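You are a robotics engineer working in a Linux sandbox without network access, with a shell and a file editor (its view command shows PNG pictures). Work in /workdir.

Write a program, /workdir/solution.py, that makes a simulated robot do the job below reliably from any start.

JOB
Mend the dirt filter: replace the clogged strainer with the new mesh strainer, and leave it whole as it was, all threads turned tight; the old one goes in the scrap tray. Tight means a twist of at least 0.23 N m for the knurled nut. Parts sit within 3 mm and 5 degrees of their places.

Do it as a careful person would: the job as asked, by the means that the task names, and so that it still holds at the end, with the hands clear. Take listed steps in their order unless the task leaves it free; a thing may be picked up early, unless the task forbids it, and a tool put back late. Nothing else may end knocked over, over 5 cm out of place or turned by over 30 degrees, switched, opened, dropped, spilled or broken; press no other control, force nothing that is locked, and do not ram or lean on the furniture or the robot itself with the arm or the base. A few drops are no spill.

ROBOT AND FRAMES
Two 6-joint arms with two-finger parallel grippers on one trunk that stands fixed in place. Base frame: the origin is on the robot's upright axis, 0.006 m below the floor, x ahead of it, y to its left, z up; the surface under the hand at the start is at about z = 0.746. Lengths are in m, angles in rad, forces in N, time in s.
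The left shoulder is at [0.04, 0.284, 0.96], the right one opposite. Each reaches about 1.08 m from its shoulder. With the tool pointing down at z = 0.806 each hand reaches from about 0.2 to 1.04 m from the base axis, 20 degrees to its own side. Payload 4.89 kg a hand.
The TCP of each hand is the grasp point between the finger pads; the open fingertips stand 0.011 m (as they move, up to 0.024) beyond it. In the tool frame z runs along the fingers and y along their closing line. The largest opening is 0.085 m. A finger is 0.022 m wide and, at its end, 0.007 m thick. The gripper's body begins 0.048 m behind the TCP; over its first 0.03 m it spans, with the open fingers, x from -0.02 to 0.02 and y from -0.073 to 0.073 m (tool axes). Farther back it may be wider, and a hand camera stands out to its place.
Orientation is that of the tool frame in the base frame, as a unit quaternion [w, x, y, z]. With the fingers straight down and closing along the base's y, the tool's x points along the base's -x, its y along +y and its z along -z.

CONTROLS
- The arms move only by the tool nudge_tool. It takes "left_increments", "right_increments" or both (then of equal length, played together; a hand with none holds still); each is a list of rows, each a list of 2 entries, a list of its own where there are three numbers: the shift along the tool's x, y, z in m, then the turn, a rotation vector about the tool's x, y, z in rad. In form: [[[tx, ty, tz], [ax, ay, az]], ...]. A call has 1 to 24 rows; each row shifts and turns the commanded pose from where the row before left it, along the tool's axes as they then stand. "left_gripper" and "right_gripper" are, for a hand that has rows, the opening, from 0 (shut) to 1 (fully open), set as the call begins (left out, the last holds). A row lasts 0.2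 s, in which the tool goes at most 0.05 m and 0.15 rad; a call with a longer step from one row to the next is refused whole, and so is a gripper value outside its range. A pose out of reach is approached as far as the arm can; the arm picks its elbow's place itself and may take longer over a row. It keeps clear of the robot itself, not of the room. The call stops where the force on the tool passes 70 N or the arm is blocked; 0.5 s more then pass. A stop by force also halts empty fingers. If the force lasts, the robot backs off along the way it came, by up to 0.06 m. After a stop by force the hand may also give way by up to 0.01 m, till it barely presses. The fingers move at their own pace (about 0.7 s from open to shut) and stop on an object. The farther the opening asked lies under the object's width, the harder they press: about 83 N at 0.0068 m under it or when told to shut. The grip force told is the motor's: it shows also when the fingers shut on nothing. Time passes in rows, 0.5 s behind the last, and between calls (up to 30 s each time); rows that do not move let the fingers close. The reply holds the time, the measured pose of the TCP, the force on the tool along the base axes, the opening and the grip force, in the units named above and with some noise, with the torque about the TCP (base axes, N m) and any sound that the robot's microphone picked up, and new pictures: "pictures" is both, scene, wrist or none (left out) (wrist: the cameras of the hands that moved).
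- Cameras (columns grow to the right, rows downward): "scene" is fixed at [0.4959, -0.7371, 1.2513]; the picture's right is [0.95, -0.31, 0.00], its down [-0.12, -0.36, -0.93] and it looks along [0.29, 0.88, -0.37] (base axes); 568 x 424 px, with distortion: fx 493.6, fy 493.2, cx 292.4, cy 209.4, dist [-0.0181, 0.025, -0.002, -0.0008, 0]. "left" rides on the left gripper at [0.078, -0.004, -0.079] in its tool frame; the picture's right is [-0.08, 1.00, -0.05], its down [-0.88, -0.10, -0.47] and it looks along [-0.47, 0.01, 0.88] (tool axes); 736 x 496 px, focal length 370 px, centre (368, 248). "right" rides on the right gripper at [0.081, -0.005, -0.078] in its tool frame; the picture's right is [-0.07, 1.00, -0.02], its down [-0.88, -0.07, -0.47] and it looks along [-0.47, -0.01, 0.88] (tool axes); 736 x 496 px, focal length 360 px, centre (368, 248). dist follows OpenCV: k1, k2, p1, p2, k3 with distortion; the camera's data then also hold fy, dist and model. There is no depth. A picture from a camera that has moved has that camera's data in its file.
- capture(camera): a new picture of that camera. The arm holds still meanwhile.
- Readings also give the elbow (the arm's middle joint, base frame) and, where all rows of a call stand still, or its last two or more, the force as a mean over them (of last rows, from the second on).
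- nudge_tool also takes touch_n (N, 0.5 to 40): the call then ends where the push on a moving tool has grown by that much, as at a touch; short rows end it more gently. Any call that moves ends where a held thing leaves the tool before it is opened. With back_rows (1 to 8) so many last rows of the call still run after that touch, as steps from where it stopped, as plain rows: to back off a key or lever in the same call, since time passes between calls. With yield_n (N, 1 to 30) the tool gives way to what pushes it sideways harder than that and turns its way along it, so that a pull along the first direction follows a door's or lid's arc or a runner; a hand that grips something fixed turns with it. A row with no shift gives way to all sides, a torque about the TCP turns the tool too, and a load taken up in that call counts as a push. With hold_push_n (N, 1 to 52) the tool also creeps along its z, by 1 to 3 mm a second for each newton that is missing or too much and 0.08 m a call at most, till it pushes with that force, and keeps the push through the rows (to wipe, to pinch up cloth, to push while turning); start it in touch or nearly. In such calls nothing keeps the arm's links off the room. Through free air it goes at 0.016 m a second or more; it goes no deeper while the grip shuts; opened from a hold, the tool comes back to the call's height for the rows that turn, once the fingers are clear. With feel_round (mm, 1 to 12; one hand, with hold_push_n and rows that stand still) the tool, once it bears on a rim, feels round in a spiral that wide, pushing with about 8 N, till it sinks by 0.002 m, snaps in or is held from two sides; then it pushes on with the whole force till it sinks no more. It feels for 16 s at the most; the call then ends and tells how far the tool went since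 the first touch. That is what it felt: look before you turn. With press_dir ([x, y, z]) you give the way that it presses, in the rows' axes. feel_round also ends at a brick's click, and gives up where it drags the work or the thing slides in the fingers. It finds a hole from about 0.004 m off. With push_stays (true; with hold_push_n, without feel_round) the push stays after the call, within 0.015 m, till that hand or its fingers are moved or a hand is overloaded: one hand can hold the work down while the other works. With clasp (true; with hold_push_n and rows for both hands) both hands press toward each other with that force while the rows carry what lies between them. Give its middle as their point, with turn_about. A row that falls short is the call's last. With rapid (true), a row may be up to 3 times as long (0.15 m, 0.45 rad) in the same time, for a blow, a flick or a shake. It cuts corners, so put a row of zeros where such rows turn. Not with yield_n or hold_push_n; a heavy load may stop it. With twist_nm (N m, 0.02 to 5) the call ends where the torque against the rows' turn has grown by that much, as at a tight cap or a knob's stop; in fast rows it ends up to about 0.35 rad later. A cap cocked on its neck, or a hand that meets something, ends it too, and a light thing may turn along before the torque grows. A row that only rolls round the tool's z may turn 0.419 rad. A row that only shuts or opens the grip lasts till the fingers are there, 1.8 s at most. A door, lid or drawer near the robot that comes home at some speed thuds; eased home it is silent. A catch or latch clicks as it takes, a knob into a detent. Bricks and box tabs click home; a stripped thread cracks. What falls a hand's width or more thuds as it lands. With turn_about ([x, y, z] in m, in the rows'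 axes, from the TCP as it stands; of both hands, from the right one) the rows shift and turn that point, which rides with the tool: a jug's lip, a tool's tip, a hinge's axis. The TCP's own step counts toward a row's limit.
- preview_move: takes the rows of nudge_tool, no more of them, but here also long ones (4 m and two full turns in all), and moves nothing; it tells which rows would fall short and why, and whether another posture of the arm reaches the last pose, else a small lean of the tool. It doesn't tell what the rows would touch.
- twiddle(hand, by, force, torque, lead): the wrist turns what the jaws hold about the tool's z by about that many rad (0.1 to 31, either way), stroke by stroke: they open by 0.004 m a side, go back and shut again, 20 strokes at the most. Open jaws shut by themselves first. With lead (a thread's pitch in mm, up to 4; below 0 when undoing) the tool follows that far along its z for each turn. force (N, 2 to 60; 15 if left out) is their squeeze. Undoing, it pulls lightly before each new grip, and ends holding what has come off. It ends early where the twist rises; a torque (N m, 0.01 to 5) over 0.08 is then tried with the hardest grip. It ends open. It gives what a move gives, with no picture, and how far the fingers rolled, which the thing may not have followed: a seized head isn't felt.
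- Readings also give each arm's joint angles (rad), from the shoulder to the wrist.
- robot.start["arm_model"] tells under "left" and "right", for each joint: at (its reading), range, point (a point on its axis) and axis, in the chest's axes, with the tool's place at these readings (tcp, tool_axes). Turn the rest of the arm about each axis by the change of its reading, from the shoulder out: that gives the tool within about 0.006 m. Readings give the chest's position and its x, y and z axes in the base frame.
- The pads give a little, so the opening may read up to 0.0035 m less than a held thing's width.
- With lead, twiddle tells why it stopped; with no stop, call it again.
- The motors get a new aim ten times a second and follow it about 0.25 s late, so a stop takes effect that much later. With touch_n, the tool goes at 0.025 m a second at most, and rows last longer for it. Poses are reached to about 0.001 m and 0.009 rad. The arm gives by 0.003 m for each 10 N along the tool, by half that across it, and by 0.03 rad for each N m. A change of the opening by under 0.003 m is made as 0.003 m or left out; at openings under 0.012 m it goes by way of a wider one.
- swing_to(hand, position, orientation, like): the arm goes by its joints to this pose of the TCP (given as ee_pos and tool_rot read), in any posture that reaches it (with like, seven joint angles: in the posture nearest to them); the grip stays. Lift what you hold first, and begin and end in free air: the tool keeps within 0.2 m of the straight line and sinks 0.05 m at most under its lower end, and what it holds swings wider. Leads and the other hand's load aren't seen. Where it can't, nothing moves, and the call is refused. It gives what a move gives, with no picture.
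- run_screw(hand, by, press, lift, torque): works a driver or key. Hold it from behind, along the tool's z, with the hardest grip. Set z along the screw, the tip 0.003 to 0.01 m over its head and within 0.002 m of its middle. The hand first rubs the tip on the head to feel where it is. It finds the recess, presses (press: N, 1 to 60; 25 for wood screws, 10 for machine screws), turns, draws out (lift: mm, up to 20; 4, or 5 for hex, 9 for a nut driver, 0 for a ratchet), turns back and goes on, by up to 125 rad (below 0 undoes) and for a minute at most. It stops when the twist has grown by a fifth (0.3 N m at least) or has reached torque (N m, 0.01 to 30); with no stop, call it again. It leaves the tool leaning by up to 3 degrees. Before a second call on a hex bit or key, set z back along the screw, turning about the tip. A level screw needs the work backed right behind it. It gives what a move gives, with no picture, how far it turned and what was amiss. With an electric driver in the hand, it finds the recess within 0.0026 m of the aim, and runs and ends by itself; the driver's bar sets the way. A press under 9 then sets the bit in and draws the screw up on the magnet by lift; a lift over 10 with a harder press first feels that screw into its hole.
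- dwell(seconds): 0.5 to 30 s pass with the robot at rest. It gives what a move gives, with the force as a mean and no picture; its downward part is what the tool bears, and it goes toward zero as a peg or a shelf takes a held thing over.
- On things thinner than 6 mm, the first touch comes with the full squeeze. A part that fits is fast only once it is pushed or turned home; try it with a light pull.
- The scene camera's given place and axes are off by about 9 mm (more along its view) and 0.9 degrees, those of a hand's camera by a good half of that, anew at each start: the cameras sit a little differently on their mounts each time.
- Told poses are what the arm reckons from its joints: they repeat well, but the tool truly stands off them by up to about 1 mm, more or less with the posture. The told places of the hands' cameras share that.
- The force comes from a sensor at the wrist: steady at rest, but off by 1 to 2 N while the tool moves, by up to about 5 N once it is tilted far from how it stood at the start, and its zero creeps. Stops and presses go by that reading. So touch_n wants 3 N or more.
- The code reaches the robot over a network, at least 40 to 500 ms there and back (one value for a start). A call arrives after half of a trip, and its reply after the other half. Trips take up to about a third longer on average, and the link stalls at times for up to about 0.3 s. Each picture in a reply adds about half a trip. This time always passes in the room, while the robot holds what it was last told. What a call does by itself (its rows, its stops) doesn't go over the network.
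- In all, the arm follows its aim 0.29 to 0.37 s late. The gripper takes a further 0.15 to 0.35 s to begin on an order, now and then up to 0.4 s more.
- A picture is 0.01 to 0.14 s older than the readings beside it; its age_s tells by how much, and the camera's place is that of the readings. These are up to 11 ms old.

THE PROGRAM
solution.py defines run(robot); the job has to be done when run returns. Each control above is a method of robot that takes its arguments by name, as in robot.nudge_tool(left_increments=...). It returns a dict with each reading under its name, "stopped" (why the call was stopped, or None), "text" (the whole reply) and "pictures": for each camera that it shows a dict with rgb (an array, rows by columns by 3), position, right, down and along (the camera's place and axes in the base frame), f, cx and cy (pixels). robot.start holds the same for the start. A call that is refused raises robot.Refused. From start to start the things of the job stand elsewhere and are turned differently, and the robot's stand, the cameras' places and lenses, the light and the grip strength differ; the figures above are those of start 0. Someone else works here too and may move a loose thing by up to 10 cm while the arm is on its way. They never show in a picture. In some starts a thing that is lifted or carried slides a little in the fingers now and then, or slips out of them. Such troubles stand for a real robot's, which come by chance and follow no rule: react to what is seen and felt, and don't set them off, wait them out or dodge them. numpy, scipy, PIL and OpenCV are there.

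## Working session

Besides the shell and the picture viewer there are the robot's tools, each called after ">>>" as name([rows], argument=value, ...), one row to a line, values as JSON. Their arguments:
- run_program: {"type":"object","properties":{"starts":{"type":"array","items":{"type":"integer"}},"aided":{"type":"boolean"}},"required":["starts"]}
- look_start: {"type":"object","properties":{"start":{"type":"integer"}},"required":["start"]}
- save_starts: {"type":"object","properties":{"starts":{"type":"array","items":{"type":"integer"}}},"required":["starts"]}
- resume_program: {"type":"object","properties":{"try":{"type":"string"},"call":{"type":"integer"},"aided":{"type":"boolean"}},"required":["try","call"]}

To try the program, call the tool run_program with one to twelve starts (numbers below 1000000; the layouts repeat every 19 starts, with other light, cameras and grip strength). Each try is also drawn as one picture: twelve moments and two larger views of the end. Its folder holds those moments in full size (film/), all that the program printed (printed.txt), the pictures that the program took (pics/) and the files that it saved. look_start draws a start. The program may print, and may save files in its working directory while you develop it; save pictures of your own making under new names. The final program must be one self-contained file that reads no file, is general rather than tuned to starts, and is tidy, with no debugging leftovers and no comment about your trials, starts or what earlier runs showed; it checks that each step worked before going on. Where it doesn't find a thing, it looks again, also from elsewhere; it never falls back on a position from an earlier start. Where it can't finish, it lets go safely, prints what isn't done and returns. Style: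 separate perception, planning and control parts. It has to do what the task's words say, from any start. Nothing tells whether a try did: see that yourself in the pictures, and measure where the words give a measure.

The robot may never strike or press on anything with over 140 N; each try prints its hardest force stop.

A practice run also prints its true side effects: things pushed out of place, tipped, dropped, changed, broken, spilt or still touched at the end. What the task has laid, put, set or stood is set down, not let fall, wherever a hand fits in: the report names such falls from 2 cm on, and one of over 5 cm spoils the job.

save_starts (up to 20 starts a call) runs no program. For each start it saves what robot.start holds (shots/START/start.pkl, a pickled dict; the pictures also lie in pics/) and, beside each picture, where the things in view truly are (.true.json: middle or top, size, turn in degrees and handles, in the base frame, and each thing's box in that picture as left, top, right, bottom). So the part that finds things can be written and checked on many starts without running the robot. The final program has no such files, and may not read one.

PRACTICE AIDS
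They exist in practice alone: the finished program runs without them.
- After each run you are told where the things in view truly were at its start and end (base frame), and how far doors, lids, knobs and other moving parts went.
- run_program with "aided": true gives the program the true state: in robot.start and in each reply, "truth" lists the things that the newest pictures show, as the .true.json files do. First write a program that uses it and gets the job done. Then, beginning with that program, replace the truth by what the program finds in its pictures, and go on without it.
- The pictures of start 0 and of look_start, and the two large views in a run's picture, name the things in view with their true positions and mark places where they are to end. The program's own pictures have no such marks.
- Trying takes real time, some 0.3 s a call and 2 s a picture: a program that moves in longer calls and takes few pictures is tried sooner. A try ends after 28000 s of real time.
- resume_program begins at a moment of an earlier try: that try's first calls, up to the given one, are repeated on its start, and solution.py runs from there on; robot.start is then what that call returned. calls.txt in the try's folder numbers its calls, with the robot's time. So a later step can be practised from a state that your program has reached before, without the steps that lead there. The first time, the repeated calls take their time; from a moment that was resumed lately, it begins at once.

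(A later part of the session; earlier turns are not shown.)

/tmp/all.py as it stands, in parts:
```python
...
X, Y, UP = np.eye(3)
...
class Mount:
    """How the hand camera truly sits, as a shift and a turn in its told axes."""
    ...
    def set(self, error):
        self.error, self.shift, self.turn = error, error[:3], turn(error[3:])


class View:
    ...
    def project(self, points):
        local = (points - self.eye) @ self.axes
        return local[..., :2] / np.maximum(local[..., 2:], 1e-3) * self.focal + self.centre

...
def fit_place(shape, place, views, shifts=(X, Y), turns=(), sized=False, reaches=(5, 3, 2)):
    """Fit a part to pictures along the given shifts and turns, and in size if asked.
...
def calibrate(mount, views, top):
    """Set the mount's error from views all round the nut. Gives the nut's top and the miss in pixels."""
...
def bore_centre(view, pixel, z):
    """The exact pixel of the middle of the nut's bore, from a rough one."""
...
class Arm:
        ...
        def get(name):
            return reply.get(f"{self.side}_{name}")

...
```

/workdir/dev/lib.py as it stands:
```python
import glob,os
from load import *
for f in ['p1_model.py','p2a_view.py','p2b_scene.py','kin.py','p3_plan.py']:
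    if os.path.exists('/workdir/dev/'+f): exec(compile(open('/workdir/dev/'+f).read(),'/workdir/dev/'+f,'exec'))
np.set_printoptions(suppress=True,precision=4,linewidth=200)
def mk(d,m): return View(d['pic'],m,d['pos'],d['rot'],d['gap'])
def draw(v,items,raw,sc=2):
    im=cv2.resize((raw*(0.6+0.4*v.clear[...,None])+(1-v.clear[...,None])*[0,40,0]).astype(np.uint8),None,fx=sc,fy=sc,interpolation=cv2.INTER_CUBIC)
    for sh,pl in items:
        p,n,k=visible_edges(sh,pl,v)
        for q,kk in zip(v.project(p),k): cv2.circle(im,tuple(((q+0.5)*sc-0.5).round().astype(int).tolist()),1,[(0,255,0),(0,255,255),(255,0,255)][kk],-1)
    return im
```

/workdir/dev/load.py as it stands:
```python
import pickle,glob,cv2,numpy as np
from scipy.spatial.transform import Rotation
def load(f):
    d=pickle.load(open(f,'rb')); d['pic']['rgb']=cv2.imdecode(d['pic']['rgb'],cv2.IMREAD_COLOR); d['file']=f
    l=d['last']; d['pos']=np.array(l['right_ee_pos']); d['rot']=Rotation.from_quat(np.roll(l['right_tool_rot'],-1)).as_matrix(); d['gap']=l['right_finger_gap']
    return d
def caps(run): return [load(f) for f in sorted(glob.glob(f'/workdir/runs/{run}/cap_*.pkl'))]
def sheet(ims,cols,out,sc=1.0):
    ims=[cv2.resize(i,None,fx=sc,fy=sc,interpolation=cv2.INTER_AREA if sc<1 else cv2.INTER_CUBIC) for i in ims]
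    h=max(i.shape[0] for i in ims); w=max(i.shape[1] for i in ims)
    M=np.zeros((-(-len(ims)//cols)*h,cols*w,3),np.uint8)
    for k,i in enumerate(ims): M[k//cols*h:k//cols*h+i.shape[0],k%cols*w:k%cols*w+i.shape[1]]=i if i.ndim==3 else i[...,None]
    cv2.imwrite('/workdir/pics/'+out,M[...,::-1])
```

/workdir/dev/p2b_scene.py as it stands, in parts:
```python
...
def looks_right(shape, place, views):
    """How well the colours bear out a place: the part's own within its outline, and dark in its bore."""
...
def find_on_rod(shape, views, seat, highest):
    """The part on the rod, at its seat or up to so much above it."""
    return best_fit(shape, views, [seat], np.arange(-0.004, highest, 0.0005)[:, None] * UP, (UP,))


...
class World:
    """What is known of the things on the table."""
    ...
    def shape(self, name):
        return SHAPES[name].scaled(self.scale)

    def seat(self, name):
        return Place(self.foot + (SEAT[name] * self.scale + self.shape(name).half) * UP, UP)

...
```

```bash
cd /workdir/runs/016_start21; cat dbg.txt | cut -c1-330; ls | head -50
```

```text
[31 45s] calib [ 0.6324 -0.0931  0.9194] 0.2224 [-5.   3.7 -3.7  2.3 -7.  12.6]
[44 64s] search new strainer Place(middle=array([ 0.5127, -0.2382,  0.7839]), axis=array([0.015 , 0.0046, 0.9999])) 0.4781038
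[54 117s] closer new strainer Place(middle=array([ 0.5148, -0.2375,  0.7822]), axis=array([ 0.0065, -0.0002,  1.    ])) 0.55882055  ERR [-0.2 -0.5  0.2] tilt 0/0
[57 144s] table 0.7504 0.7513 1.065 Block(foot=array([0.6299, 0.1319, 0.7504]), heading=np.float64(-0.0), half=array([0.0525, 0.07  ]), height=0.03, rounding=0.0) Block(foot=array([ 0.955 , -0.1188,  0.7504]), heading=np.float64(0.05235987755982995), half=array([0.09  , 0.2202]), height=np.float64(0.25), rounding=0.0)
[64 153s] on rod nut 0.09568 0.5227742  ERR [-0.6 -0.1  1.2] tilt 0/0
[75 166s] hold nut [ 1.6  0.  19.3] 0.52 seen [ 1.8  0.1 -2.8] -0.09732 0.0331 89.2  ERR [-0.   0.4  1.2] tilt 0/0
[91 193s] hold nut [-0.9  0.  17.5] 0.63 seen [ 4.  -0.3 -3.8] -0.08157 0.0337 51.5  ERR [-0.7 -0.4  1.2] tilt 0/0
[107 221s] hold nut [ 0.4  0.4 17.2] 0.66 seen [-2.2  0.2  2.9] -0.02215 0.034 57.9  ERR [-0.5 -0.4  1.5] tilt 0/0
[120 246s] hold nut [-0.4  0.4 16.7] 0.77 seen [-1.   0.1  1.5] -0.0349 0.0331 52.5  ERR [-0.6 -0.4  1.6] tilt 0/0
[133 270s] hold nut [-0.1  0.  17.2] 0.68 seen [-0.1764  0.0182  0.5945] -0.04387 0.0337 49.1  ERR [-0.7 -0.3  0.8] tilt 0/0
[146 294s] hold nut [-0.2  0.1 17.3] 0.66 seen [-0.0734  0.0317  0.5002] -0.04609 0.034 58.3  ERR [-0.8 -0.5  0.9] tilt 0/0
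[162 321s] hold nut [-0.2 -0.  16.8] 0.67 seen [ 1.3887 -0.061  -1.0796] -0.06262 0.0331 51.9  ERR [-0.5  0.1  1.2] tilt 0/0
[175 346s] hold nut [-0.   0.4 16.8] 0.64 seen [ 0.8909 -0.0467 -0.4895] -0.0623 0.0331 51.4  ERR [-0.1 -0.3  1.5] tilt 0/0
[183 363s] SLID nut [-4.8  0.5  5.2] 2.965 0.7465486  ERR [-3.8  2.6 -3.9] tilt 3/0
[185 368s] set down nut True [ 0.5  1.2 -4.8] [ 0.5078 -0.0918  0.7541]
[196 385s] on rod ring 0.1353 0.29729846  ERR [-0.6 -0.1  1.3] tilt 0/0
[200 391s] on rod ring 0.1431 0.28001913  ERR [-0.6 -0.1  1.3] tilt 0/0
[209 403s] search ring Place(middle=array([0.8878, 0.0309, 0.8182]), axis=array([ 0.3813, -0.1811,  0.9065])) 0.4817052
[219 438s] closer ring Place(middle=array([0.8948, 0.0369, 0.8139]), axis=array([0.9694, 0.112 , 0.2184])) 0.45765448  ERR [261.8 129.9 -79.1] tilt 77/0
[228 467s] search ring None 0
[237 495s] search ring None 0
[246 525s] search ring Place(middle=array([0.8888, 0.0319, 0.8136]), axis=array([ 0.9788, -0.1992,  0.0486])) 0.3759456
[256 567s] closer ring Place(middle=array([0.892 , 0.0363, 0.8167]), axis=array([-0.9583, -0.1445, -0.2464])) 0.3868504  ERR [259.  129.3 -76.3] tilt 104/0
[265 599s] search ring None 0
[274 628s] search ring Place(middle=array([0.8863, 0.0333, 0.8244]), axis=array([-0.5029, -0.0864, -0.86  ])) 0.53329635
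[285 671s] closer ring Place(middle=array([0.8947, 0.0365, 0.8139]), axis=array([0.966 , 0.1173, 0.2305])) 0.4794081  ERR [261.7 129.5 -79.1] tilt 77/0
[294 703s] search ring Place(middle=array([0.8711, 0.0367, 0.8093]), axis=array([0.4941, 0.3875, 0.7782])) 0.2316713
[304 740s] closer ring Place(middle=array([0.8945, 0.0362, 0.8138]), axis=array([-0.9658, -0.119 , -0.2304])) 0.46573108  ERR [261.5 129.2 -79.2] tilt 103/0
calls.txt
cap_0004.pkl
cap_0007.pkl
cap_0010.pkl
cap_0013.pkl
cap_0016.pkl
cap_0019.pkl
cap_0022.pkl
cap_0025.pkl
cap_0028.pkl
cap_0031.pkl
cap_0038.pkl
cap_0041.pkl
cap_0044.pkl
cap_0047.pkl
cap_0051.pkl
cap_0054.pkl
cap_0061.pkl
cap_0064.pkl
cap_0075.pkl
cap_0091.pkl
cap_0107.pkl
cap_0120.pkl
cap_0133.pkl
cap_0146.pkl
cap_0162.pkl
cap_0175.pkl
cap_0183.pkl
cap_0193.pkl
cap_0196.pkl
cap_0200.pkl
cap_0203.pkl
cap_0206.pkl
cap_0209.pkl
cap_0212.pkl
cap_0216.pkl
cap_0219.pkl
cap_0222.pkl
cap_0225.pkl
cap_0228.pkl
cap_0231.pkl
cap_0234.pkl
cap_0237.pkl
cap_0240.pkl
cap_0243.pkl
cap_0246.pkl
cap_0249.pkl
cap_0253.pkl
cap_0256.pkl
cap_0259.pkl
```

```bash
cd /workdir/dev && cat > t1.py <<'E'
from lib import *
import sys
run='016_start21'
m=Mount(); m.set(np.array([-5.,3.7,-3.7,2.3,-7.,12.6])/1000)
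def L(n): return load(f'/workdir/runs/{run}/cap_{n:04d}.pkl')
w=World(np.array([0.6324,-0.0931,0.7504]),1.065)
ims=[]
for n,name in ((64,'nut'),(196,'ring'),(175,'nut'),(183,None)):
    d=L(n); v=mk(d,m)
    items=[]
    if name:
        sh=w.shape(name); pl,sure=find_on_rod(sh,[v],w.seat(name),0.02)
        print(n,name,sure,fit_place(sh,pl,[v],(UP,))[1],looks_right(sh,pl,[v]),fit_place(sh,pl,[v],(X,Y),sized=True))
        items=[(sh,pl)]
    im=draw(v,items,d['pic']['rgb'],3)
    c=(v.project(pl.middle if name else d['pos']-0.017*UP)*3).astype(int)
    ims.append(im[max(c[1]-300,0):c[1]+300,c[0]-350:c[0]+350])
sheet(ims,2,'a.png')
E
python3 t1.py
```

```text
64 nut 0.53209734 0.53212315 1.0 (Place(middle=array([ 0.633 , -0.0925,  0.9102]), axis=array([0., 0., 1.])), np.float32(0.85862553), np.float64(0.9663324253007176))
196 ring 0.2898993 0.5197604 0.5722054243087769 (Place(middle=array([ 0.6331, -0.0929,  0.8942]), axis=array([0., 0., 1.])), np.float32(0.7058824), np.float64(0.9791261413134634))
175 nut 0.5060686 0.52247304 1.0 (Place(middle=array([ 0.6323, -0.0938,  0.9168]), axis=array([0., 0., 1.])), np.float32(0.78119695), np.float64(0.9689642575095427))
```

View /workdir/pics/a.png

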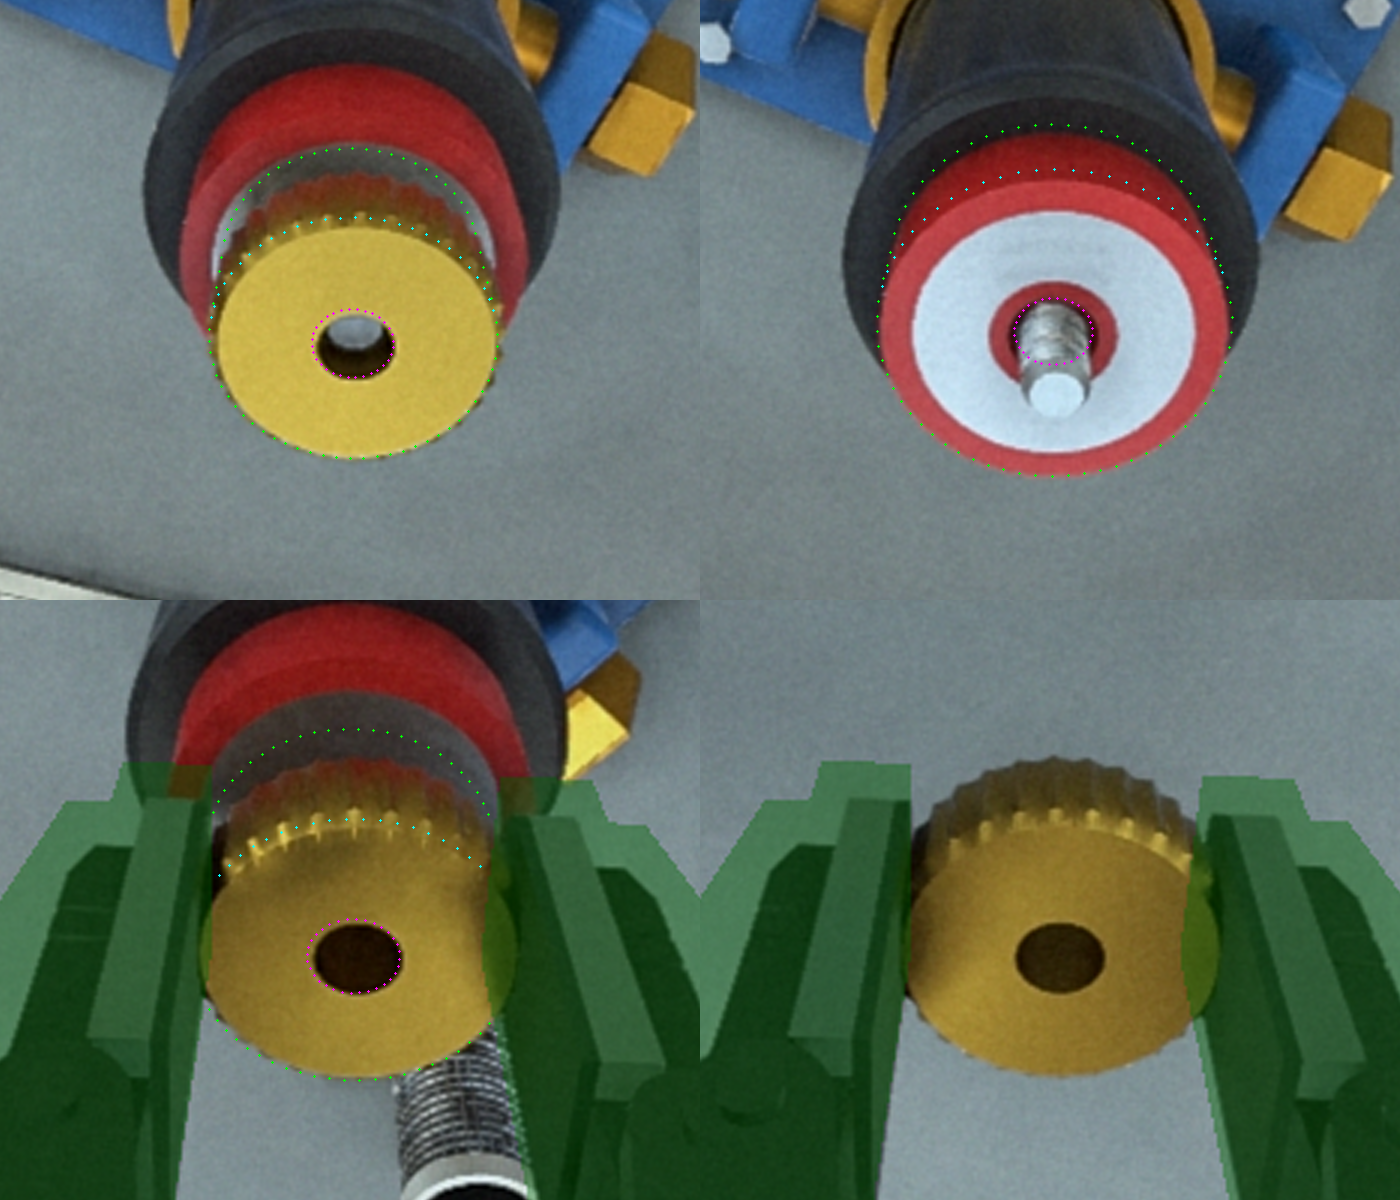

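```bash
cd /workdir/dev && python3 - <<'E'
from load import *
import json
d=load('/workdir/runs/016_start21/cap_0064.pkl')
for k,t in d['truth'].items(): print(k,t)
for s in range(8):
    T={}
    for f in glob.glob(f'/workdir/shots/{s}/pics/*.true.json'):
        j=json.load(open(f))
        for t in (j if isinstance(j,list) else j.get('things',j)): T[t['name']]=t
    print(s,[(k[:6],T[k]['size']) for k in ('knurled nut','magnet ring','filter bowl','mesh strainer') if k in T])
E
ls /workdir/runs; sed -n 30,60p /workdir/runs/016_start21/log.txt | cut -c1-200
```

```text
mesh strainer {'name': 'mesh strainer', 'centre': [0.515, -0.237, 0.782], 'size': [0.038, 0.038, 0.064], 'yaw': -13.0, 'tilt': 0, 'foot_top_z': [0.75, 0.813]}
filter bowl {'name': 'filter bowl', 'centre': [0.633, -0.093, 0.841], 'size': [0.059, 0.059, 0.089], 'yaw': -95.0, 'tilt': 0, 'foot_top_z': [0.796, 0.886]}
magnet ring {'name': 'magnet ring', 'centre': [0.633, -0.093, 0.893], 'size': [0.045, 0.045, 0.015], 'yaw': -95.0, 'tilt': 0, 'foot_top_z': [0.886, 0.9]}
knurled nut {'name': 'knurled nut', 'centre': [0.633, -0.093, 0.909], 'size': [0.034, 0.034, 0.017], 'yaw': -94.0, 'tilt': 0, 'foot_top_z': [0.9, 0.917]}
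scrap tray {'name': 'scrap tray', 'centre': [0.628, 0.135, 0.766], 'size': [0.14, 0.114, 0.032], 'yaw': -92.0, 'tilt': 0, 'foot_top_z': [0.75, 0.782]}
leaflet {'name': 'leaflet', 'centre': [0.96, -0.116, 0.885], 'size': [0.428, 0.196, 0.271], 'yaw': -87.0, 'tilt': 0, 'foot_top_z': [0.75, 1.02]}
0 [('knurle', [0.034, 0.034, 0.017]), ('magnet', [0.045, 0.045, 0.015]), ('filter', [0.06, 0.06, 0.09]), ('mesh s', [0.038, 0.038, 0.064])]
1 [('knurle', [0.032, 0.032, 0.016]), ('magnet', [0.042, 0.042, 0.014]), ('filter', [0.056, 0.056, 0.085]), ('mesh s', [0.036, 0.036, 0.06])]
2 [('knurle', [0.034, 0.034, 0.017]), ('magnet', [0.045, 0.045, 0.015]), ('filter', [0.059, 0.059, 0.089]), ('mesh s', [0.038, 0.038, 0.064])]
3 [('knurle', [0.031, 0.031, 0.015]), ('magnet', [0.04, 0.04, 0.013]), ('filter', [0.054, 0.054, 0.08]), ('mesh s', [0.034, 0.034, 0.057])]
4 [('knurle', [0.032, 0.032, 0.016]), ('magnet', [0.042, 0.042, 0.014]), ('filter', [0.055, 0.055, 0.083]), ('mesh s', [0.036, 0.036, 0.059])]
5 [('knurle', [0.033, 0.033, 0.016]), ('magnet', [0.043, 0.043, 0.014]), ('filter', [0.057, 0.057, 0.086]), ('mesh s', [0.037, 0.037, 0.061])]
6 [('knurle', [0.03, 0.03, 0.015]), ('magnet', [0.039, 0.039, 0.013]), ('filter', [0.052, 0.052, 0.078]), ('mesh s', [0.033, 0.033, 0.056])]
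7 [('knurle', [0.033, 0.033, 0.016]), ('magnet', [0.043, 0.043, 0.014]), ('filter', [0.058, 0.058, 0.086]), ('mesh s', [0.037, 0.037, 0.062])]
002_start0
003_start0
004_start0
005_start0
006_start0
007_start0
008_start0
009_start0
010_start0
011_start0
012_start0
013_start0
014_start28
014_start30
014_start31
014_start32
014_start34
014_start36
015_start21
016_start21
40 t60.8 p[0.4708, -0.1455, 1.0712] f[0.2, -0.1, -0.2] tz0.0 gap0.0851 0.1 {'right_increments': 2} | 
42 t63.3 p[0.6698, -0.2072, 1.0712] f[-0.1, -0.3, 0.3] tz-0.01 gap0.0851 0.1 {'right_increments': 7, 'right_gripper': 1.0} | 
43 t64.5 p[0.6696, -0.2069, 1.0712] f[-0.4, -0.4, 0.0] tz-0.02 gap0.0851 0.1 {'right_increments': 2} | 
## [44 64s] search new strainer Place(middle=array([ 0.5127, -0.2382,  0.7839]), axis=array([0.015 , 0.0046, 0.9999])) 0.4781038
45 t100.2 p[0.5321, -0.2547, 0.8822] f[1.0, 0.2, -0.1] tz-0.01 gap0.0851 0.0 {'right_increments': 24, 'right_gripper': 1.0} | 
46 t101.4 p[0.532, -0.2546, 0.8822] f[0.4, 0.0, -0.2] tz-0.01 gap0.0851 0.0 {'right_increments': 2} | 
48 t107.5 p[0.5223, -0.2252, 0.8817] f[1.0, -0.5, 0.0] tz-0.02 gap0.0851 0.1 {'right_increments': 24, 'right_gripper': 1.0} | 
49 t110.3 p[0.5183, -0.2136, 0.882] f[-0.3, -0.5, -0.7] tz-0.01 gap0.0851 0.1 {'right_increments': 10, 'right_gripper': 1.0} | 
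50 t111.5 p[0.5183, -0.2136, 0.882] f[0.2, -0.3, -0.7] tz-0.01 gap0.0851 0.0 {'right_increments': 2} | 
52 t116.2 p[0.4898, -0.2458, 0.8817] f[0.7, 0.2, 0.6] tz0.0 gap0.0851 0.0 {'right_increments': 18, 'right_gripper': 1.0} | 
53 t117.4 p[0.4898, -0.2457, 0.8816] f[1.0, 0.3, 0.3] tz-0.01 gap0.0851 0.0 {'right_increments': 2} | 
## [54 117s] closer new strainer Place(middle=array([ 0.5148, -0.2375,  0.7822]), axis=array([ 0.0065, -0.0002,  1.    ])) 0.55882055  ERR [-0.2 -0.5  0.2] tilt 0/0
55 t139.8 p[0.4929, -0.0923, 0.8693] f[0.6, 0.0, 0.3] tz-0.01 gap0.0324 0.1 {'right_increments': 6, 'right_gripper': 0.3764705882352941} | 
56 t141.0 p[0.4921, -0.0932, 0.7901] f[0.4, 0.0, -0.3] tz0.0 gap0.0324 0.2 {'right_increments': 2} | 
57 t143.8 p[0.4933, -0.0926, 0.7736] f[0.1, 0.0, 0.6] tz-0.01 gap0.0324 0.1 {'touch_n': 4, 'right_increments': 16} | stopped in row 11 (right hand): the force on the tool changed by as mu
## [57 144s] table 0.7504 0.7513 1.065 Block(foot=array([0.6299, 0.1319, 0.7504]), heading=np.float64(-0.0), half=array([0.0525, 0.07  ]), height=0.03, rounding=0.0) Block(foot=array([ 0.955 , -0.1188
58 t145.2 p[0.4927, -0.0929, 0.8677] f[0.4, -0.1, -0.1] tz-0.02 gap0.0324 0.1 {'right_increments': 3} | 
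59 t147.6 p[0.5085, -0.1332, 1.0705] f[1.1, 0.3, -0.1] tz-0.01 gap0.0848 0.1 {'right_increments': 8, 'right_gripper': 1.0} | 
60 t148.8 p[0.5082, -0.1325, 1.0703] f[0.7, -0.1, -0.1] tz-0.02 gap0.0848 0.0 {'right_increments': 2} | 
62 t151.5 p[0.6323, -0.0927, 0.9448] f[0.8, 0.1, 0.3] tz-0.01 gap0.0848 0.0 {'right_increments': 8, 'right_gripper': 1.0} | 
63 t152.7 p[0.6322, -0.0927, 0.9447] f[0.6, 0.4, 0.4] tz-0.01 gap0.0848 0.1 {'right_increments': 2} | 
## [64 153s] on rod nut 0.09568 0.5227742  ERR [-0.6 -0.1  1.2] tilt 0/0
65 t154.8 p[0.6322, -0.0927, 0.9447] f[0.8, 0.0, 0.5] tz-0.01 gap0.0461 0.1 {'right_increments': 1, 'right_gripper': 0.5420227448064242} | 
66 t157.1 p[0.6322, -0.0927, 0.9447] f[0.7, -0.4, -0.3] tz0.0 gap0.0461 0.0 {'right_increments': 7} | 
67 t158.0 p[0.6322, -0.0925, 0.9292] f[0.6, 0.0, -0.1] tz0.0 gap0.0461 0.1 {'right_increments': 1} | 
68 t159.0 p[0.6322, -0.0925, 0.9293] f[0.5, -0.4, 0.0] tz0.0 gap0.0461 0.0 {'right_increments': 1} | 
69 t160.0 p[0.6332, -0.0933, 0.9294] f[0.0, -0.1, 0.1] tz0.0 gap0.0461 0.1 {'right_increments': 1} | 
70 t161.0 p[0.6332, -0.0933, 0.9294] f[0.5, -0.1, 0.1] tz0.0 gap0.0461 0.0 {'right_increments': 1} | 
71 t162.0 p[0.6323, -0.0924, 0.9293] f[0.4, 0.0, -0.5] tz-0.01 gap0.0461 0.2 {'right_increments': 1} | 
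72 t164.3 p[0.6317, -0.0935, 0.9295] f[0.7, 0.1, 0.1] tz0.08 gap0.0331 88.7 {'right_increments': 1, 'right_gripper': 0.30672862715936533} | 
73 t165.3 p[0.6317, -0.0935, 0.9295] f[-0.3, 1.0, 0.3] tz0.1 gap0.0331 89.3 {'right_increments': 1, 'right_gripper': 0.30672862715936533} | 
```

```bash
cd /workdir/dev && cat > t1.py <<'E'
from lib import *
import sys
run='016_start21'
m=Mount()
def L(n): return load(f'/workdir/runs/{run}/cap_{n:04d}.pkl')
vs=[mk(L(n),m) for n in range(7,32,3)]
top,miss=calibrate(m,vs,np.array([0.6324,-0.0931,0.9194])); print(top,miss,m.error)
ims=[]
for n in list(range(7,32,3))+[64,75]:
    d=L(n); v=mk(d,m)
    px=bore_centre(v,v.project(top),top[2])
    print(n,d['pos'],px-v.project(top),d['pic'].get('age_s'), v.rot.T@(v.told_eye-v.pos))
    c=v.project(top).round().astype(int)
    im=cv2.resize(d['pic']['rgb'][c[1]-80:c[1]+50,c[0]-65:c[0]+65],None,fx=3,fy=3,interpolation=cv2.INTER_CUBIC)
    for q,col in ((px,(0,255,0)),(v.project(top),(255,0,255))):
        cv2.circle(im,tuple(((q-c+[65,80]+0.5)*3-0.5).round().astype(int).tolist()),1,col,-1)
    ims.append(im)
sheet(ims,4,'a.png')
E
python3 t1.py
```

```text
[ 0.6324 -0.0931  0.9194] 0.22239457816377445 [-0.005   0.0037 -0.0037  0.0023 -0.007   0.0126]
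7 [ 0.6238 -0.0948  1.019 ] [-0.2455  0.0663] 0.039 [ 0.0782 -0.0013 -0.0767]
10 [ 0.624  -0.0947  0.9889] [0.101  0.0497] 0.05 [ 0.0781 -0.0011 -0.0769]
13 [ 0.6241 -0.0945  0.9891] [ 0.1534 -0.0239] 0.02 [ 0.0782 -0.001  -0.077 ]
16 [ 0.624  -0.0952  0.9628] [0.058  0.1614] 0.025 [ 0.0781 -0.0013 -0.0772]
19 [ 0.6247 -0.0949  0.9628] [-0.1287 -0.1031] 0.022 [ 0.0782 -0.0013 -0.0771]
22 [ 0.624  -0.0951  0.9632] [ 0.2224 -0.2684] 0.023 [ 0.0783 -0.0013 -0.0767]
25 [ 0.6239 -0.0951  0.9632] [-0.2672 -0.1489] 0.037 [ 0.0784 -0.001  -0.0769]
28 [ 0.6245 -0.0951  0.9575] [0.5788 0.0048] 0.048 [ 0.0781 -0.001  -0.077 ]
31 [ 0.6248 -0.0952  0.9477] [-0.3486  0.2358] 0.048 [ 0.0781 -0.0014 -0.077 ]
64 [ 0.6322 -0.0927  0.9447] [1.0082 0.2736] 0.035 [ 0.0783 -0.0012 -0.0769]
75 [ 0.6317 -0.0935  0.9295] [ 0.4787 -0.8906] 0.019 [ 0.0784 -0.0011 -0.0769]
```

View /workdir/pics/a.png

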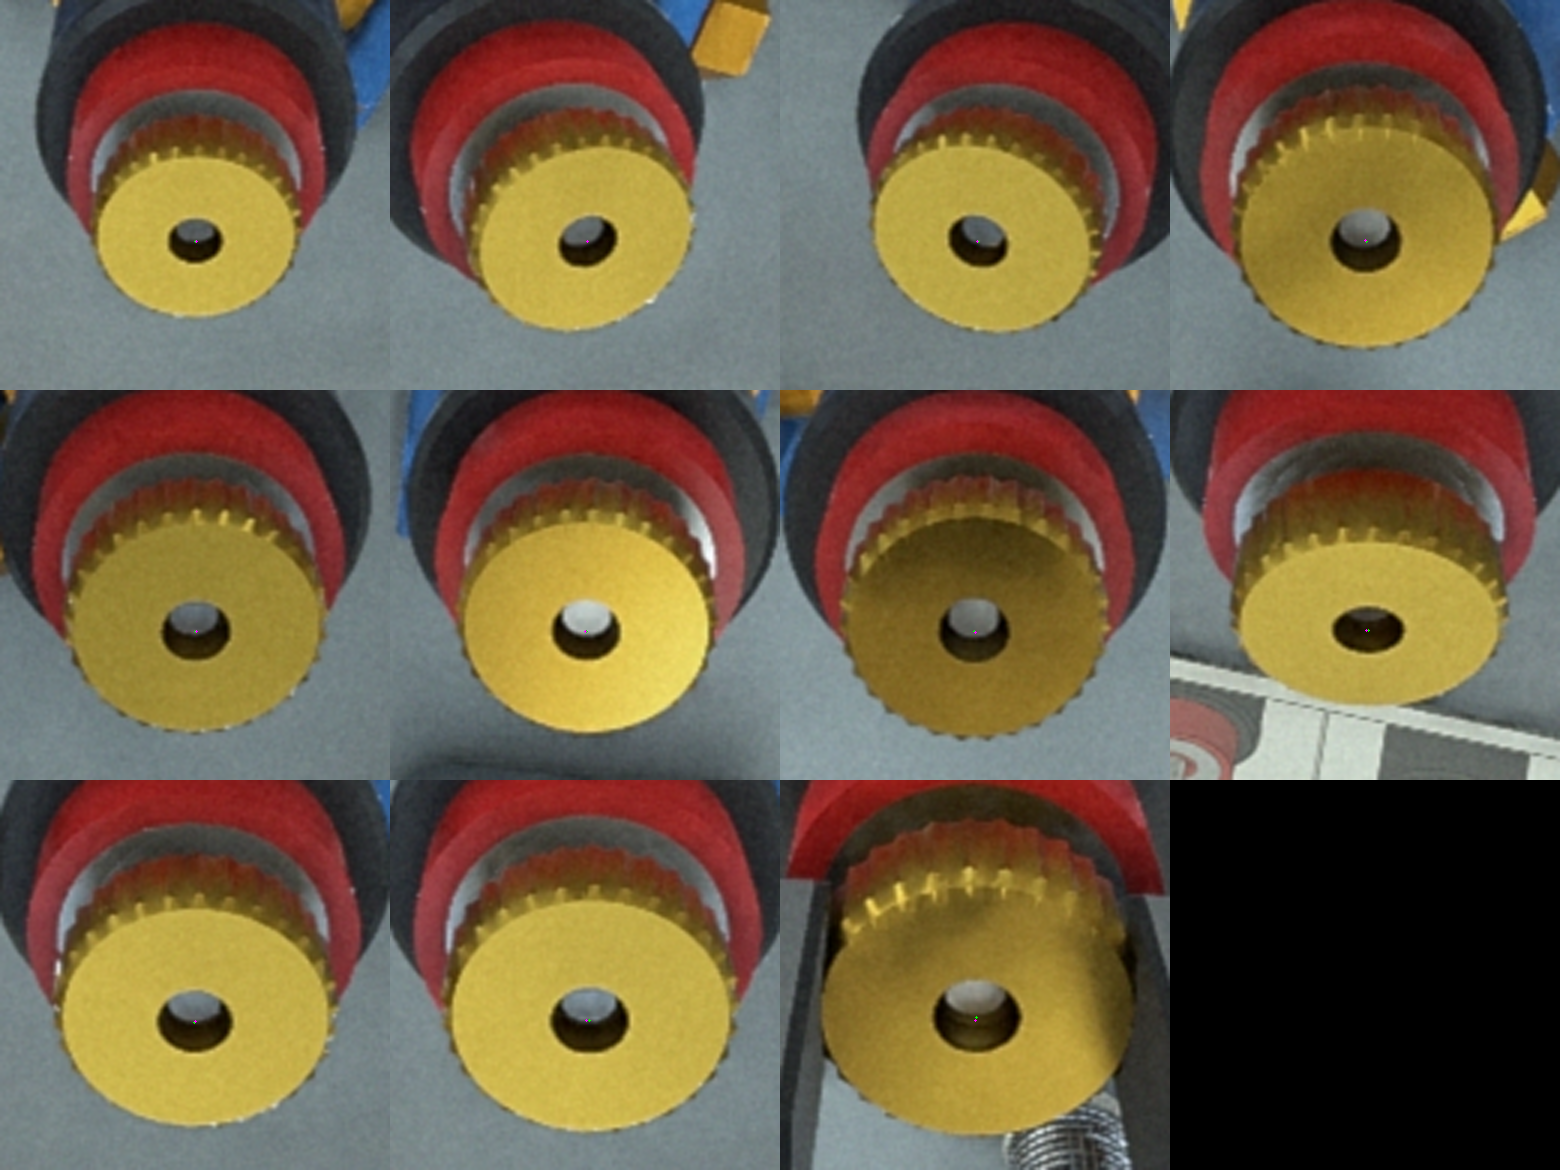

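```bash
cd /workdir/runs/016_start21; awk '$1>=129 && $1<=190' log.txt | sed "s/'right_increments'/n/; s/'right_gripper'/g/" | cut -c1-150
```

```text
129 t266.2 p[0.6325, -0.0934, 0.9319] f[0.2, 0.0, -0.1] tz-0.01 gap0.0461 0.2 {n: 1} | 
130 t268.0 p[0.6324, -0.0933, 0.932] f[0.7, 0.0, -0.1] tz-0.04 gap0.0337 49.5 {n: 1, g: 0.34202274480642414} | 
131 t269.0 p[0.6324, -0.0933, 0.932] f[0.4, -0.3, -0.1] tz-0.03 gap0.0337 49.9 {n: 1, g: 0.34202274480642414} | 
132 t270.2 p[0.6324, -0.0933, 0.932] f[0.1, -0.1, -0.1] tz-0.03 gap0.0337 49.1 {n: 2} | 
134 t276.2 p[0.6328, -0.0923, 0.9326] f[-1.9, -2.6, 2.8] tz-0.04 gap0.0337 49.3 {n: 24} | 
135 t280.2 p[0.632, -0.0929, 0.9331] f[0.3, -0.2, 2.4] tz-0.02 gap0.0337 49.7 {n: 16} | 
136 t281.4 p[0.632, -0.0929, 0.9331] f[0.1, 0.0, 2.7] tz-0.01 gap0.0337 49.5 {n: 2} | 
137 t282.4 p[0.632, -0.0929, 0.9331] f[1.0, 0.4, -2.4] tz0.01 gap0.0337 49.2 {n: 1} | 
138 t283.4 p[0.632, -0.0929, 0.9331] f[0.0, 0.2, 1.9] tz0.0 gap0.0337 49.3 {n: 1} | 
139 t284.6 p[0.6319, -0.0928, 0.9321] f[0.1, -0.1, -0.1] tz-0.02 gap0.0464 0.0 {n: 1, g: 0.5420227448064242} | 
140 t288.1 p[0.632, -0.0927, 0.9323] f[0.0, 0.4, -0.4] tz-0.02 gap0.0464 0.0 {n: 14} | 
141 t289.1 p[0.6335, -0.0929, 0.9331] f[-0.1, -0.2, -0.4] tz-0.03 gap0.0464 0.0 {n: 1} | 
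142 t290.1 p[0.6326, -0.0934, 0.933] f[0.1, 0.2, -0.3] tz-0.04 gap0.0464 0.0 {n: 1} | 
143 t291.7 p[0.6323, -0.0933, 0.9332] f[0.0, 0.0, -0.3] tz-0.02 gap0.034 57.8 {n: 1, g: 0.34202274480642414} | 
144 t292.7 p[0.6323, -0.0933, 0.9332] f[-0.1, 0.3, -0.4] tz-0.01 gap0.034 58.3 {n: 1, g: 0.34202274480642414} | 
145 t293.9 p[0.6323, -0.0933, 0.9332] f[-0.2, 0.3, -0.2] tz-0.02 gap0.034 58.3 {n: 2} | 
147 t299.9 p[0.6332, -0.0924, 0.9342] f[-0.4, -0.3, 2.5] tz-0.04 gap0.034 58.1 {n: 24} | 
148 t303.9 p[0.632, -0.0923, 0.9345] f[-0.4, -1.0, 4.5] tz-0.03 gap0.034 58.3 {n: 16} | 
149 t305.1 p[0.632, -0.0923, 0.9345] f[-0.4, -1.0, 4.8] tz-0.02 gap0.034 58.7 {n: 2} | 
150 t306.3 p[0.6321, -0.0924, 0.935] f[0.2, -0.3, -1.3] tz-0.01 gap0.034 58.0 {n: 1} | 
151 t307.4 p[0.6322, -0.0924, 0.9344] f[-0.7, -0.1, 1.8] tz-0.01 gap0.034 58.6 {n: 1} | 
152 t309.0 p[0.6321, -0.0924, 0.9341] f[0.5, -0.3, -0.4] tz-0.01 gap0.0461 0.0 {n: 1, g: 0.5420227448064242} | 
153 t312.7 p[0.6322, -0.0923, 0.934] f[0.2, 0.0, -0.3] tz-0.02 gap0.0461 0.5 {n: 14} | 
154 t313.7 p[0.6328, -0.0928, 0.9339] f[-0.3, -0.4, -0.1] tz-0.02 gap0.0461 0.0 {n: 1} | 
155 t314.6 p[0.6326, -0.0926, 0.9341] f[-0.1, -0.4, -0.1] tz-0.02 gap0.0461 0.1 {n: 1} | 
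156 t315.7 p[0.6326, -0.0926, 0.934] f[0.0, -0.3, 0.0] tz-0.02 gap0.0461 0.1 {n: 1} | 
157 t316.7 p[0.6318, -0.0935, 0.9342] f[0.7, -0.4, 0.4] tz-0.02 gap0.0461 0.4 {n: 1} | 
158 t317.6 p[0.6318, -0.0935, 0.9342] f[0.3, -0.2, 0.2] tz-0.03 gap0.0461 0.0 {n: 1} | 
159 t319.0 p[0.6328, -0.0928, 0.934] f[0.2, -0.3, 0.2] tz-0.01 gap0.0331 52.4 {n: 1, g: 0.34202274480642414} | 
160 t320.0 p[0.6328, -0.0928, 0.934] f[0.2, -0.2, 0.2] tz-0.01 gap0.0331 52.5 {n: 1, g: 0.34202274480642414} | 
161 t321.2 p[0.6327, -0.0928, 0.934] f[0.2, -0.3, -0.1] tz-0.02 gap0.0331 51.9 {n: 2} | 
163 t327.3 p[0.6329, -0.0921, 0.934] f[-0.6, -3.2, 0.6] tz-0.01 gap0.0331 51.5 {n: 24} | 
164 t331.4 p[0.6321, -0.0926, 0.9343] f[0.6, -0.3, 0.2] tz-0.02 gap0.0331 52.1 {n: 16} | 
165 t332.6 p[0.632, -0.0926, 0.9343] f[0.4, -0.5, -0.1] tz-0.03 gap0.0331 51.4 {n: 2} | 
166 t333.6 p[0.6319, -0.0927, 0.9358] f[0.1, 0.1, -1.1] tz-0.02 gap0.0331 51.5 {n: 1} | 
167 t334.6 p[0.632, -0.0924, 0.9342] f[0.1, -0.3, 2.3] tz-0.03 gap0.0331 52.0 {n: 1} | 
168 t336.0 p[0.6321, -0.0925, 0.9329] f[0.1, 0.6, -0.1] tz-0.02 gap0.0464 0.0 {n: 1, g: 0.5420227448064242} | 
169 t339.8 p[0.6322, -0.0924, 0.933] f[0.2, -0.2, 0.1] tz-0.01 gap0.0464 0.1 {n: 15} | 
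170 t340.8 p[0.6321, -0.0923, 0.934] f[0.4, -0.2, 0.2] tz-0.03 gap0.0464 0.6 {n: 1} | 
171 t341.8 p[0.6327, -0.093, 0.9342] f[0.1, -0.1, 0.1] tz-0.03 gap0.0464 0.2 {n: 1} | 
172 t343.4 p[0.6327, -0.0929, 0.9343] f[0.2, -0.2, 0.0] tz-0.02 gap0.0331 50.8 {n: 1, g: 0.34202274480642414} | 
173 t344.3 p[0.6327, -0.0929, 0.9343] f[0.1, -0.2, 0.3] tz-0.03 gap0.0331 50.5 {n: 1, g: 0.34202274480642414} | 
174 t345.5 p[0.6327, -0.0929, 0.9343] f[0.4, -0.1, 0.3] tz-0.03 gap0.0331 51.4 {n: 2} | 
176 t351.6 p[0.6326, -0.0924, 0.9343] f[2.5, -2.3, -0.1] tz-0.02 gap0.0331 50.7 {n: 24} | 
177 t355.5 p[0.6323, -0.0928, 0.9344] f[0.4, 0.0, -0.3] tz-0.03 gap0.0331 50.5 {n: 16} | 
178 t356.7 p[0.6323, -0.0928, 0.9344] f[0.0, -0.3, -0.3] tz-0.03 gap0.0331 50.5 {n: 2} | 
179 t357.7 p[0.6322, -0.0927, 0.936] f[0.0, 0.1, -0.8] tz-0.03 gap0.0331 50.8 {n: 1} | 
180 t358.7 p[0.632, -0.0927, 0.9448] f[0.1, -0.1, -1.2] tz-0.03 gap0.0331 50.6 {n: 1} | 
181 t362.2 p[0.5076, -0.0912, 0.8383] f[0.6, 0.2, -0.6] tz-0.02 gap0.0331 51.1 {n: 12} | 
182 t363.4 p[0.5082, -0.0914, 0.8381] f[0.6, 0.1, -0.5] tz-0.01 gap0.0331 50.8 {n: 2} | 
184 t365.3 p[0.5111, -0.0939, 0.788] f[0.8, 0.2, -0.9] tz-0.01 gap0.0331 51.0 {n: 3} | 
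185 t367.8 p[0.5111, -0.094, 0.7763] f[0.2, -0.6, -0.2] tz-0.01 gap0.0331 49.2 {'touch_n': 4, n: 9} | stopped in row 9 (right hand): the force on the 
186 t369.1 p[0.5111, -0.094, 0.7764] f[0.1, -0.6, 0.4] tz-0.01 gap0.0392 0.2 {n: 1, g: 0.4599999999999999} | 
187 t370.5 p[0.5111, -0.094, 0.7763] f[0.3, -0.7, 0.6] tz-0.01 gap0.0491 0.0 {n: 1, g: 0.5788235294117646} | 
188 t371.7 p[0.5097, -0.0926, 0.8066] f[0.3, -0.3, -0.5] tz-0.01 gap0.0491 0.3 {n: 2} | 
189 t373.0 p[0.5094, -0.0927, 0.8691] f[0.1, -0.4, -0.3] tz-0.02 gap0.0491 0.1 {n: 2} | 
190 t378.7 p[0.508, -0.1299, 1.0692] f[0.7, 0.0, -0.8] tz-0.02 gap0.0851 0.0 {n: 24, g: 1.0} | 
```

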